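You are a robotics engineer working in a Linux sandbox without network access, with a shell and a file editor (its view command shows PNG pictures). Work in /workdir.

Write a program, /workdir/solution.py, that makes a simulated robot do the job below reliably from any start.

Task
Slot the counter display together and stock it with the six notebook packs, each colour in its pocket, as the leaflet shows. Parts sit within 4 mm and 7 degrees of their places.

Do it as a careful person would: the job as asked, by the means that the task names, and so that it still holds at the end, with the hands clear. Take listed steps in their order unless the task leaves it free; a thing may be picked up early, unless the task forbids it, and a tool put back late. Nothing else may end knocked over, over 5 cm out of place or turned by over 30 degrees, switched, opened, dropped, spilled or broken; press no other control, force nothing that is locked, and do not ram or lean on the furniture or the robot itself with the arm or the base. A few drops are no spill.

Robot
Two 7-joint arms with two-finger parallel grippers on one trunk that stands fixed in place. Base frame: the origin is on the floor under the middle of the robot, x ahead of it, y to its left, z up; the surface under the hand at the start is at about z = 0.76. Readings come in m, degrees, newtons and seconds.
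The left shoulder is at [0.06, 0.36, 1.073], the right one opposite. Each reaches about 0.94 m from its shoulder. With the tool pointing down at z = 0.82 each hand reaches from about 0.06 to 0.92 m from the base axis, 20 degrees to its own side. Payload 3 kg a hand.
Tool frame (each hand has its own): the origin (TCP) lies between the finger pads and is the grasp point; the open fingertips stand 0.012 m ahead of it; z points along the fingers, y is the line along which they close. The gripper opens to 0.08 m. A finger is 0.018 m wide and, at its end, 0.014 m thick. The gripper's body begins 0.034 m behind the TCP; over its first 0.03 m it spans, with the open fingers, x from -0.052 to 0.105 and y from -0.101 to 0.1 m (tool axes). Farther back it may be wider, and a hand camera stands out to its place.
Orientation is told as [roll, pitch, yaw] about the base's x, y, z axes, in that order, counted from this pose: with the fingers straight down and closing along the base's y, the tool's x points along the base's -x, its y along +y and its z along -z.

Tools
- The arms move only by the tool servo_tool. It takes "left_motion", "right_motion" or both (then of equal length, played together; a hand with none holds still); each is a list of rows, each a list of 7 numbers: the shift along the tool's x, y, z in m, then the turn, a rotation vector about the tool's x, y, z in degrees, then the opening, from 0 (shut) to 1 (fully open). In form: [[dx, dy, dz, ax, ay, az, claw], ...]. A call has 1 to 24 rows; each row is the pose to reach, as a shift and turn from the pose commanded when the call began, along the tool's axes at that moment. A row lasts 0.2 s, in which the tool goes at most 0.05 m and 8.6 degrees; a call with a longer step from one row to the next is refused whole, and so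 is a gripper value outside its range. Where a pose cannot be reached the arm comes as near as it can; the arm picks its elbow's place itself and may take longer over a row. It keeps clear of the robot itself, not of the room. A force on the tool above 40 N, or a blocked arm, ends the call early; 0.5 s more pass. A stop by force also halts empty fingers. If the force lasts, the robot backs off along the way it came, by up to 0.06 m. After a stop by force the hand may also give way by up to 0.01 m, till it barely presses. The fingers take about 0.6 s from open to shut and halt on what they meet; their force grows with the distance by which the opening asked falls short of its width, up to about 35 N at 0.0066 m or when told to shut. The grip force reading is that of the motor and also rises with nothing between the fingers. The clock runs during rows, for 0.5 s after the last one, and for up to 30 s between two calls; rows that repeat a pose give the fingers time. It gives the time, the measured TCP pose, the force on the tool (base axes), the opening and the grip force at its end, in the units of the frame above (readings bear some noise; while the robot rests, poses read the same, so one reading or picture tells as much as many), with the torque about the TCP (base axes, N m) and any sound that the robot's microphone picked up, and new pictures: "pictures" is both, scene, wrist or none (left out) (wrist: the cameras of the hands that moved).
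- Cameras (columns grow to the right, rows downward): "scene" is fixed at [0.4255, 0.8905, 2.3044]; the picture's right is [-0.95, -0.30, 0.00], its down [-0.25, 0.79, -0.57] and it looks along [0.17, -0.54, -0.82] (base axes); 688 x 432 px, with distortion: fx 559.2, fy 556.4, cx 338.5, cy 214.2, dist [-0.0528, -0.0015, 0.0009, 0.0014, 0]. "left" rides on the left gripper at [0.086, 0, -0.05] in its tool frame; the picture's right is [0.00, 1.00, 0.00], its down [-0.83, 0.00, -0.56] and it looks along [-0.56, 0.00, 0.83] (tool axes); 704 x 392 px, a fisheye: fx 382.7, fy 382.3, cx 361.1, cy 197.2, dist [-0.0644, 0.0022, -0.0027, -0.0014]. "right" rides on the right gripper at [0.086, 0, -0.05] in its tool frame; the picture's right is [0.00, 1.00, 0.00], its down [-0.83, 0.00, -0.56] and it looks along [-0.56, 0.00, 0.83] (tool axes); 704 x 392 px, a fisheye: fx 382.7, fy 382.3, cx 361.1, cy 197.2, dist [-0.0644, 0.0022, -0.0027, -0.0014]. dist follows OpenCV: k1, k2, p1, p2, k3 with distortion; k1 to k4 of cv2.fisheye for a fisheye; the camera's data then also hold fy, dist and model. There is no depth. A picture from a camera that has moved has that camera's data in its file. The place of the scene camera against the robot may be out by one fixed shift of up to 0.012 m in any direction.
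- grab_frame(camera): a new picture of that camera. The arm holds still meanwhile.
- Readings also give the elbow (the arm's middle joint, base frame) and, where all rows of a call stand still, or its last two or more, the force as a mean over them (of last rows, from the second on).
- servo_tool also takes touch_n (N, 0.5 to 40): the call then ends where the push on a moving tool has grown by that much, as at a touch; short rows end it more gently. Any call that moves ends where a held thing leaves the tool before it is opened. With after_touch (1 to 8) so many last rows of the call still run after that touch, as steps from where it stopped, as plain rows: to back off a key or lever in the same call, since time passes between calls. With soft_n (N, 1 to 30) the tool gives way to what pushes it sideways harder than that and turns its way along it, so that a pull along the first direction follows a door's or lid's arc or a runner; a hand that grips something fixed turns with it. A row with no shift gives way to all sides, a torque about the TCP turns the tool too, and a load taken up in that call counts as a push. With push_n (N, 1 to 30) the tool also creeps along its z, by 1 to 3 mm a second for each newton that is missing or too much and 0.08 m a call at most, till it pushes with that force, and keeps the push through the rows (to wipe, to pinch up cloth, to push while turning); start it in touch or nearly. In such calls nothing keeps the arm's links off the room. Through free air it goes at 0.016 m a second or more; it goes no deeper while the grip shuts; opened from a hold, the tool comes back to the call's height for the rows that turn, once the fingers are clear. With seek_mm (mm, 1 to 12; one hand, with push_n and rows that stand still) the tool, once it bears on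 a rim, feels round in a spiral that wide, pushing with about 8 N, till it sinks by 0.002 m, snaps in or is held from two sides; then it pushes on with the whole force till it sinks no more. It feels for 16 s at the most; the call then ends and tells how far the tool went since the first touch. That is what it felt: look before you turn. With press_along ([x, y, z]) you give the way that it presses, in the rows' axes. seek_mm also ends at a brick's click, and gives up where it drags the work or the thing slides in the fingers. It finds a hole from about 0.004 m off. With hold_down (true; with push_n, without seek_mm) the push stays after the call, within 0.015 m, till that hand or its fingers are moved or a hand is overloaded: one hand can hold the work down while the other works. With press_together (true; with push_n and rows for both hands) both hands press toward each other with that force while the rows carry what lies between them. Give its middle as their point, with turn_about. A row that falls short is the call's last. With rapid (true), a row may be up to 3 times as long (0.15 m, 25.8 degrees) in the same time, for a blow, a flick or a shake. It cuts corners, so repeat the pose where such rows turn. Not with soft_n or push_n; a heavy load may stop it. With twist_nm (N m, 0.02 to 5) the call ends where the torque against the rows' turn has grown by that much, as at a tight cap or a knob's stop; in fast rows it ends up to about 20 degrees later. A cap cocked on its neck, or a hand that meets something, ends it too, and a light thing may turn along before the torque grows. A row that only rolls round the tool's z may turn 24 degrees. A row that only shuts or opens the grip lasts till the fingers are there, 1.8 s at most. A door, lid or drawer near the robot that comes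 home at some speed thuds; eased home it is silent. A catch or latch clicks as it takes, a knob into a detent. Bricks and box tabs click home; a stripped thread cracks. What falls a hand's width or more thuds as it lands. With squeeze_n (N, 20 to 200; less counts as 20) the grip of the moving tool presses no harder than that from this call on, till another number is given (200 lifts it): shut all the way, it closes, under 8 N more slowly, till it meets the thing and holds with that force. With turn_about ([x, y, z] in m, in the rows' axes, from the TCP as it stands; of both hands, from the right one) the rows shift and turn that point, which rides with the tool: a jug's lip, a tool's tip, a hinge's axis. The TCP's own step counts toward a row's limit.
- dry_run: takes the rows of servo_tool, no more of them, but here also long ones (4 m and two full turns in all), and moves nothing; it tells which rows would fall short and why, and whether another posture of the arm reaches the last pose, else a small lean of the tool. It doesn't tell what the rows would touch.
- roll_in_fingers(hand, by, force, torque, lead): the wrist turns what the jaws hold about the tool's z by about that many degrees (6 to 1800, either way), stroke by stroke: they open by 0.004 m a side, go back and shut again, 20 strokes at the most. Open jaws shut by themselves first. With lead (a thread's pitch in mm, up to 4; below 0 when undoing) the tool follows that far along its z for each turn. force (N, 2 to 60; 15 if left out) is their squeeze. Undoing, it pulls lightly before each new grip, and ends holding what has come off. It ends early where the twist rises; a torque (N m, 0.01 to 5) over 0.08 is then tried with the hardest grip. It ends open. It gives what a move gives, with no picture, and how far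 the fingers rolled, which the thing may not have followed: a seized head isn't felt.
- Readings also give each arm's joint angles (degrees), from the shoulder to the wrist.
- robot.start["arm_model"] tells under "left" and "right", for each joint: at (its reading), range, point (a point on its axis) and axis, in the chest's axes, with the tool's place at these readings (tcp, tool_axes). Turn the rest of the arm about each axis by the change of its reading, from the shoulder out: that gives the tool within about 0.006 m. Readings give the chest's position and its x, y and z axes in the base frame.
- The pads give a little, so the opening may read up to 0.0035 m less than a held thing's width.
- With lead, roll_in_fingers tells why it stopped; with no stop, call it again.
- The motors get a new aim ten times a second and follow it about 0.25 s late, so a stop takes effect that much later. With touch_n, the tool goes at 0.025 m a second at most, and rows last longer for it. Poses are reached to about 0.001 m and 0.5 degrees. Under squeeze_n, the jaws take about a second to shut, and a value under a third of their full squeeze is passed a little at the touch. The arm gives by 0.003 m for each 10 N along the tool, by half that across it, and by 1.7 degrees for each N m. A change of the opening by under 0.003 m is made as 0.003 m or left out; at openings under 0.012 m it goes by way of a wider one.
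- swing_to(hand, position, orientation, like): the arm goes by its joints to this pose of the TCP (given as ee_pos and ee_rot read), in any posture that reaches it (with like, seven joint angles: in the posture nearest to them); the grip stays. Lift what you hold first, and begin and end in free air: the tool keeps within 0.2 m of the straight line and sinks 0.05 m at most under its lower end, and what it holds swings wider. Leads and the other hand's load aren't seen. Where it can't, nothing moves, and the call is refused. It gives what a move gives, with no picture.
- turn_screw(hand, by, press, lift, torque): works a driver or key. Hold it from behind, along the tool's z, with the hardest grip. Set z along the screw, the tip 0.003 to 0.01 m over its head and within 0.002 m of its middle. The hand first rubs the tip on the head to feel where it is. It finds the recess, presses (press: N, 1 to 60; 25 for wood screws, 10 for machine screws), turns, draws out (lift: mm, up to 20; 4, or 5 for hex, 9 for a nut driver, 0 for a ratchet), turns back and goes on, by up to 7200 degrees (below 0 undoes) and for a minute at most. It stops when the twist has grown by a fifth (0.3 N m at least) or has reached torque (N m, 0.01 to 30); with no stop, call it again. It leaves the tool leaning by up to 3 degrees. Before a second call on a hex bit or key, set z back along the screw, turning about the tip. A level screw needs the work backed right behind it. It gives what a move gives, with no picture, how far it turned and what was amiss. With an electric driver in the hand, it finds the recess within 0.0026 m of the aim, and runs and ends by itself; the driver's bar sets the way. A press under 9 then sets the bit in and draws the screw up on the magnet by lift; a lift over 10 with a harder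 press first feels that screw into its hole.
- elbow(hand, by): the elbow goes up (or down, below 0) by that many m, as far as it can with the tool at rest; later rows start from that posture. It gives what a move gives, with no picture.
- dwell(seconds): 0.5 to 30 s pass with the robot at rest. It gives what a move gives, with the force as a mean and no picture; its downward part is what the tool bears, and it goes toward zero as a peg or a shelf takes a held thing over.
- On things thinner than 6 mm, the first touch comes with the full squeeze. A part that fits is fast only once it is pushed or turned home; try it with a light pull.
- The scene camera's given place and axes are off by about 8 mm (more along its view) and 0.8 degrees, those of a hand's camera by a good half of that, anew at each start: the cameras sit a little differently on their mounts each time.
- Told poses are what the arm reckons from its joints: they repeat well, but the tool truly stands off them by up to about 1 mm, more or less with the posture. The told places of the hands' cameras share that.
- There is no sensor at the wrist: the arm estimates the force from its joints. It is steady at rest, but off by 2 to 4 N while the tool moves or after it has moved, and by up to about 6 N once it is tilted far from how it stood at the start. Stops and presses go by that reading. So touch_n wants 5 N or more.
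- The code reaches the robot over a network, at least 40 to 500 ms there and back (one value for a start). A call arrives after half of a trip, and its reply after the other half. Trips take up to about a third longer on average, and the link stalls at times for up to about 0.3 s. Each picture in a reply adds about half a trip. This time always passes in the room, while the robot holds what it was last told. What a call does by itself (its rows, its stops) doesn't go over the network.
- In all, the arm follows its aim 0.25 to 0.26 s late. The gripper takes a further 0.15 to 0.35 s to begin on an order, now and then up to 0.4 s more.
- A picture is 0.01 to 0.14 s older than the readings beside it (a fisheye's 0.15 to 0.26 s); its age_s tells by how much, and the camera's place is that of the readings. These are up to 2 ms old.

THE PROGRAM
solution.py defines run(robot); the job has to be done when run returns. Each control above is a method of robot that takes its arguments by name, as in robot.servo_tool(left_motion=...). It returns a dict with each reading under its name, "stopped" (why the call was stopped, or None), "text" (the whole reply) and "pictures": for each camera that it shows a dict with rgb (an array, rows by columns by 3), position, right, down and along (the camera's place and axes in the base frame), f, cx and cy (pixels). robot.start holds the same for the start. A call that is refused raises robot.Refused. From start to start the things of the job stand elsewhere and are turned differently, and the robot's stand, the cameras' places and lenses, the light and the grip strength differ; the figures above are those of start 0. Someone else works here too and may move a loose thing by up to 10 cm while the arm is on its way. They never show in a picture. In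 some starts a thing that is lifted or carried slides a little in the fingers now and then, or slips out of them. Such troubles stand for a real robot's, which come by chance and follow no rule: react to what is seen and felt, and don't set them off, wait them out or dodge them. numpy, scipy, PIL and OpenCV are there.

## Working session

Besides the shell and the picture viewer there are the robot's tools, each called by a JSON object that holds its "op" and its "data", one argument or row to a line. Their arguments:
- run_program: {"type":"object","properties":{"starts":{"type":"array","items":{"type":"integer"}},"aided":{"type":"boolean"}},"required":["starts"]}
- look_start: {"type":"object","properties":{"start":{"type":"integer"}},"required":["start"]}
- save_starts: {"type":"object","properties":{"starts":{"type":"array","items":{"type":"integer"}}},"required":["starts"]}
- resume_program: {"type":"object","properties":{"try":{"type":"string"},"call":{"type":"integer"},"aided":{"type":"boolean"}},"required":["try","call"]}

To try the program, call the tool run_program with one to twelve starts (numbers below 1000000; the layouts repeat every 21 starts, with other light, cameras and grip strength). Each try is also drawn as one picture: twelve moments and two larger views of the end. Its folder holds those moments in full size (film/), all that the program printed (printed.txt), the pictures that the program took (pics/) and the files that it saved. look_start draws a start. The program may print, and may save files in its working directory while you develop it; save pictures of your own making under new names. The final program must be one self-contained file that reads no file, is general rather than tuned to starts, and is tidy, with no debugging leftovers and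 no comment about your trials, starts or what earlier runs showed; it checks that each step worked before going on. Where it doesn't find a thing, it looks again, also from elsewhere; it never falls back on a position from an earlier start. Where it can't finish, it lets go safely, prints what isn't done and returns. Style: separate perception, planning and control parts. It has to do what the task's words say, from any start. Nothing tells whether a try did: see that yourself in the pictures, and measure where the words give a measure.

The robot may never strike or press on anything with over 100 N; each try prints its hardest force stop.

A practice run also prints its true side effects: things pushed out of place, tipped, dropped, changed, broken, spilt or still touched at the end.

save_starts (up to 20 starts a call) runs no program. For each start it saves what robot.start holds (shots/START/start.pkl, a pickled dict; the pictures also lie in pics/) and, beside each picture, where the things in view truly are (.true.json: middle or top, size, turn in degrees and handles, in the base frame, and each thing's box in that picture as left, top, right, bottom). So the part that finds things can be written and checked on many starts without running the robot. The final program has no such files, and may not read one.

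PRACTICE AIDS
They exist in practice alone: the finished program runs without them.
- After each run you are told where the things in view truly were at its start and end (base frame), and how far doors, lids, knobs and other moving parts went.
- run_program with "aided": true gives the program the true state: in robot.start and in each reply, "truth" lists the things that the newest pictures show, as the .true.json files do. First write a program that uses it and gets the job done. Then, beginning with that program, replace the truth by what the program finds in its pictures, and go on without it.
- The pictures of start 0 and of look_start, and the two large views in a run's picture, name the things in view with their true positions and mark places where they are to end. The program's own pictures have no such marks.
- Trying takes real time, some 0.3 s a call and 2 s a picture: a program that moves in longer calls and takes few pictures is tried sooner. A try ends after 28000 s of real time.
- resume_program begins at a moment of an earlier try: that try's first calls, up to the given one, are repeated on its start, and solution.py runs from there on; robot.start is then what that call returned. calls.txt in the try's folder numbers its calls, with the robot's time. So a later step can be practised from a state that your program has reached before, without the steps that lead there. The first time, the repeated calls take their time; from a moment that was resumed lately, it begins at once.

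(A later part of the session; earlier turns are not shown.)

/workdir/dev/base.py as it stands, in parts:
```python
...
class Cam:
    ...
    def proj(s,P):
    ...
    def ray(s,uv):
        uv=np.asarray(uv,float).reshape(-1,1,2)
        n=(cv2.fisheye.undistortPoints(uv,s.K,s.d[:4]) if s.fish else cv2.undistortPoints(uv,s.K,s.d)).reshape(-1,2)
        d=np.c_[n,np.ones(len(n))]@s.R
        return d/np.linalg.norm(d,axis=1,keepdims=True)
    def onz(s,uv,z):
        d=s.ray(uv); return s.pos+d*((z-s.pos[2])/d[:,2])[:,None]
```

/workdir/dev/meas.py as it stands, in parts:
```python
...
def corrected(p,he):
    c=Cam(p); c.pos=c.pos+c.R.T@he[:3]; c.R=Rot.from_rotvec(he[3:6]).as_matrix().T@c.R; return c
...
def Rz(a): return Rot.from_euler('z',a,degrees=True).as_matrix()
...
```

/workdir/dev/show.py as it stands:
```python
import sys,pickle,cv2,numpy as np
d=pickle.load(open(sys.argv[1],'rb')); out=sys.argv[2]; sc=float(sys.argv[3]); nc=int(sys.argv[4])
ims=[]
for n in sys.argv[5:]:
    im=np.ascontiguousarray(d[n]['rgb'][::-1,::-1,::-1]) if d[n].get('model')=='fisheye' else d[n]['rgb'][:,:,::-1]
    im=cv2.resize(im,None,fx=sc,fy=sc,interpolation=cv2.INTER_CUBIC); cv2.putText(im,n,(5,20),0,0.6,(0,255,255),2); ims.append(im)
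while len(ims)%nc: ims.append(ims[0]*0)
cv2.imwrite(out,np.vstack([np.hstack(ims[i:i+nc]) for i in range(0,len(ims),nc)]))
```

```bash
cd /workdir; python3 dev/show.py runs/005_start0/shots.pkl v/a.png 1.3 2 k4 k5b k0 k1 r2 r4
```

```text
(no output)
```

View /workdir/v/a.png

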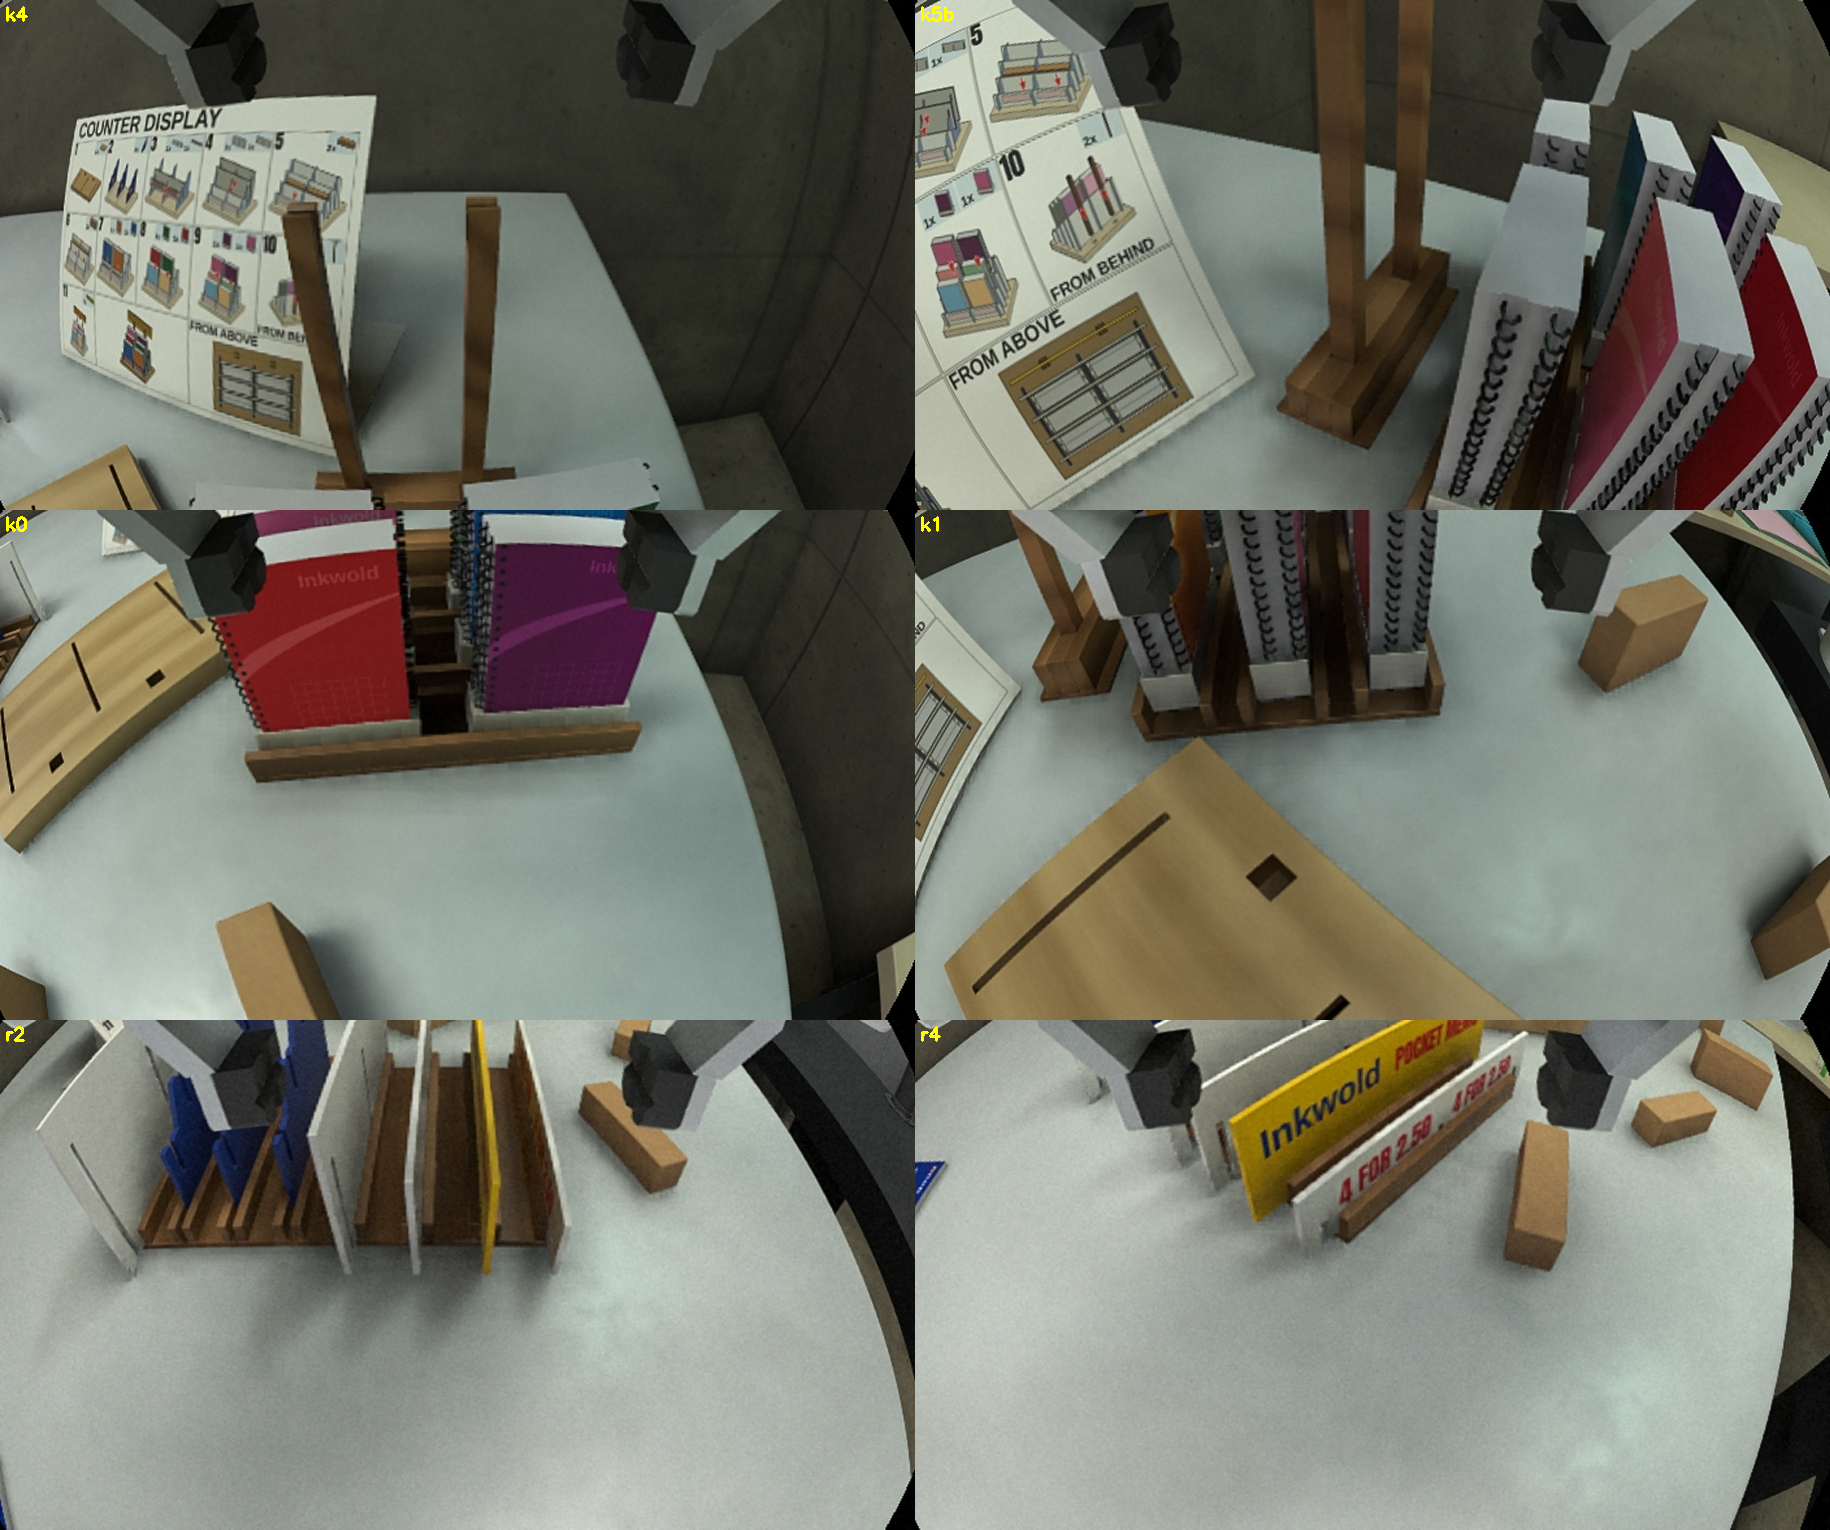

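```bash
cd /workdir/dev; cat > m6.py <<'EOF'
from meas import *
d=pickle.load(open('/workdir/runs/005_start0/shots.pkl','rb'))
he={'right':np.load('he0_right.npy'),'left':np.load('he0_left.npy')}
C={n:corrected(p,he[p['hand']]) for n,p in d.items()}
org={'k4':(0,0),'k5b':(915,0),'k0':(0,510),'k1':(915,510),'r2':(0,1020),'r4':(915,1020)}
def px(n,X,Y): return [703-((X-org[n][0]+.5)/1.3-.5),391-((Y-org[n][1]+.5)/1.3-.5)]
def on(n,z,*pts): return C[n].onz([px(n,*p) for p in pts],z)
def above(n,pt,xy):
    r=C[n].ray([px(n,*pt)])[0]; t=(np.array(xy[:2])-C[n].pos[:2])@r[:2]/(r[:2]@r[:2]); return C[n].pos+t*r
print('stand plate',on('k5b',.763,(1277,408),(1367,444),(1456,287)))
for z in (.785,.79,.795,.8): print('block',z,on('k5b',z,(1285,383),(1352,408),(1449,253),(1356,362),(1332,358),(1414,276),(1393,273)).round(4).tolist())
for z in (1.0,1.02,1.03,1.04): print('top',z,on('k4',z,(283,212),(316,211),(467,208),(499,208),(288,203),(468,197)).round(4).tolist())
print('pack rack',on('k0',.76,(256,783),(634,750)), on('k1',.76,(1148,741),(1441,716)))
p=on('k0',.76,(256,783))[0]; print(above('k0',(246,757),p))
print('tray',above('k0',(256,733),[0.684-0.015*.996-0.05*.087,-0.314+0.05*.996-.015*.087]))
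print('rack',on('r2',.76,(145,1248),(545,1246)),on('r4',.76,(1345,1240),(1512,1095)))
p=on('r4',.76,(1345,1240))[0]; print(above('r4',(1347,1213),p))
EOF
python3 m6.py
```

```text
stand plate [[ 0.9192 -0.2792  0.763 ]
 [ 0.862  -0.2842  0.763 ]
 [ 0.8712 -0.4352  0.763 ]]
block 0.785 [[0.9137, -0.284, 0.785], [0.8734, -0.2881, 0.785], [0.8826, -0.4434, 0.785], [0.8883, -0.3177, 0.785], [0.9017, -0.3135, 0.785], [0.8937, -0.4057, 0.785], [0.9079, -0.4016, 0.785]]
block 0.79 [[0.9108, -0.281, 0.79], [0.8714, -0.285, 0.79], [0.8804, -0.4366, 0.79], [0.8859, -0.3138, 0.79], [0.899, -0.3097, 0.79], [0.8912, -0.3997, 0.79], [0.9051, -0.3957, 0.79]]
block 0.795 [[0.9079, -0.2779, 0.795], [0.8694, -0.2818, 0.795], [0.8782, -0.4297, 0.795], [0.8836, -0.31, 0.795], [0.8964, -0.3059, 0.795], [0.8888, -0.3938, 0.795], [0.9023, -0.3899, 0.795]]
block 0.8 [[0.9049, -0.2749, 0.8], [0.8675, -0.2787, 0.8], [0.876, -0.4229, 0.8], [0.8813, -0.3061, 0.8], [0.8938, -0.3022, 0.8], [0.8863, -0.3878, 0.8], [0.8995, -0.384, 0.8]]
top 1.0 [[0.9291, -0.2937, 1.0], [0.9293, -0.3122, 1.0], [0.9306, -0.3904, 1.0], [0.9306, -0.4067, 1.0], [0.9405, -0.2931, 1.0], [0.9444, -0.3914, 1.0]]
top 1.02 [[0.8868, -0.3099, 1.02], [0.887, -0.3249, 1.02], [0.888, -0.3886, 1.02], [0.888, -0.4019, 1.02], [0.8961, -0.3094, 1.02], [0.8993, -0.3894, 1.02]]
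top 1.03 [[0.8657, -0.318, 1.03], [0.8658, -0.3313, 1.03], [0.8667, -0.3877, 1.03], [0.8667, -0.3995, 1.03], [0.8739, -0.3176, 1.03], [0.8767, -0.3884, 1.03]]
top 1.04 [[0.8445, -0.3261, 1.04], [0.8447, -0.3377, 1.04], [0.8455, -0.3868, 1.04], [0.8455, -0.397, 1.04], [0.8517, -0.3258, 1.04], [0.8541, -0.3874, 1.04]]
pack rack [[ 0.6561 -0.2566  0.76  ]
 [ 0.6819 -0.5083  0.76  ]] [[ 0.8204 -0.2425  0.76  ]
 [ 0.6552 -0.2571  0.76  ]]
[ 0.6576 -0.2586  0.7873]
tray [ 0.6661 -0.2676  0.7999]
rack [[0.9024 0.3647 0.76  ]
 [0.6215 0.3632 0.76  ]] [[0.6139 0.3625 0.76  ]
 [0.6131 0.1606 0.76  ]]
[0.6126 0.3613 0.7832]
```

```bash
cd /workdir/dev; cat > m7.py <<'EOF'
from meas import *
import json
from collections import defaultdict
S=defaultdict(list)
for s in range(20):
    d=pickle.load(open(f'/workdir/shots/{s}/start.pkl','rb'))
    T={}
    for t in json.load(open(f'/workdir/shots/{s}/pics/000_scene.true.json'))['things']: T.setdefault(t['name'],[]).append(t)
    for h in ('left','right'):
        c=Cam(d['pictures'][h]); img=cv2.GaussianBlur(c.rgb.astype(np.float32),(0,0),1)
        uv=np.mgrid[60:650:8,10:300:8].reshape(2,-1).T; P=c.onz(uv,0.76)
        ok=(P[:,0]>.35)&(P[:,0]<1.0)&(P[:,1]>-.45)&(P[:,1]<0.9)
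        col=img[uv[ok,1],uv[ok,0]]+2; L=np.log(col); br=L[:,1]>np.percentile(L[:,1],50)
        w=np.median(col[br],0)
        S['white'].append([*np.log(w[[0,2]]/w[1]),w[1]/100])
        def at(name,t,off):
            p=np.array(t['centre'])+Rz(t['yaw'])@off; u,v=c.proj(p)
            if 20<u<680 and 5<v<300:
                k=np.log((img[int(v),int(u)]+2)/w); S[name].append([k[0]-k[1],k[2]-k[1],k[1]])
        t=T['display plinth'][0]
        for o in ([.05,0,.013],[-.05,0.03,.013]): at('plinth',t,o)
        for t in T['low riser']: at('riser',t,[0,0,.015])
        for t in T['tall riser']: at('riser',t,[0,0,.03])
        if h=='left':
            at('yellow',T['price board'][0],[0.0,.038,.046]); at('panel',T['stepped side panel'][0],[0.055,-.002,.035])
            at('board',T['high cross board'][0],[0.05,-.002,.04])
        else:
            for n in ('red','blue','orange','green'): at(n,T[n+' notebook pack'][0],[-0.02,-.015,.06])
            at('pink',T['red notebook pack'][0],[-0.02,.045,.06]); at('purple',T['red notebook pack'][0],[0.11,-.015,.06]); at('top',T['red notebook pack'][0],[0,0,.0735])
for n,v in S.items():
    v=np.array(v); print(n,len(v),'  '.join(str(np.percentile(v[:,i],[2,15,50,85,98]).round(2)) for i in range(3)))
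EOF
python3 m7.py; cd ..; python3 - <<'EOF'
import pickle,cv2,numpy as np
rows=[]
for s in (1,9,12,17):
    d=pickle.load(open(f'runs/005_start{s}/shots.pkl','rb'))
    rows.append(np.hstack([cv2.resize(d[n]['rgb'][::-1,::-1,::-1],None,fx=.72,fy=.72,interpolation=cv2.INTER_AREA) for n in ('A_l','B_l','B','C')]))
cv2.imwrite('v/a.png',np.vstack(rows))
EOF
```

```text
white 40 [-0.1  -0.08 -0.03 -0.    0.03]  [-0.12 -0.09 -0.06 -0.04  0.01]  [1.45 1.58 1.8  2.1  2.4 ]
plinth 63 [0.16 0.19 0.21 0.23 0.24]  [-0.45 -0.43 -0.4  -0.37 -0.35]  [-0.47 -0.4  -0.3  -0.19 -0.09]
riser 80 [0.2  0.23 0.25 0.27 0.28]  [-0.41 -0.39 -0.37 -0.35 -0.3 ]  [-0.45 -0.42 -0.34 -0.25 -0.19]
yellow 17 [0.17 0.23 0.25 0.27 0.29]  [-4.07 -3.45 -2.81 -1.66 -1.32]  [-0.51 -0.4  -0.26 -0.15 -0.09]
panel 6 [-0.57 -0.53 -0.48 -0.43 -0.41]  [0.7  0.73 0.75 0.8  0.81]  [-1.62 -1.59 -1.56 -1.44 -1.4 ]
board 9 [0.01 0.02 0.03 0.04 0.04]  [-0.08 -0.07 -0.05 -0.04 -0.03]  [-0.3  -0.28 -0.19 -0.15 -0.11]
red 16 [0.79 1.47 1.53 1.65 1.77]  [0.01 0.01 0.04 0.06 0.07]  [-1.93 -1.78 -1.69 -1.61 -0.84]
blue 16 [-2.22 -2.11 -1.98 -1.87 -1.07]  [0.52 0.6  0.63 0.64 0.65]  [-1.4  -1.21 -1.12 -0.99 -0.91]
pink 11 [0.84 0.86 0.88 0.91 0.92]  [0.44 0.45 0.47 0.49 0.49]  [-1.55 -1.47 -1.23 -1.18 -1.11]
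purple 16 [0.6  1.02 1.14 1.23 1.33]  [0.46 0.78 0.92 0.99 1.09]  [-1.92 -1.89 -1.79 -1.7  -1.13]
top 15 [-0.03 -0.02  0.01  0.02  0.03]  [-0.02 -0.01  0.    0.01  0.02]  [-0.26 -0.14 -0.08  0.06  0.13]
orange 3 [0.61 0.62 0.64 0.65 0.66]  [-2.56 -2.49 -2.3  -1.88 -1.73]  [-1.04 -1.01 -0.96 -0.8  -0.75]
green 3 [-1.5  -1.48 -1.42 -0.65 -0.36]  [-0.9  -0.9  -0.9  -0.47 -0.31]  [-1.17 -1.15 -1.1  -1.   -0.96]
```

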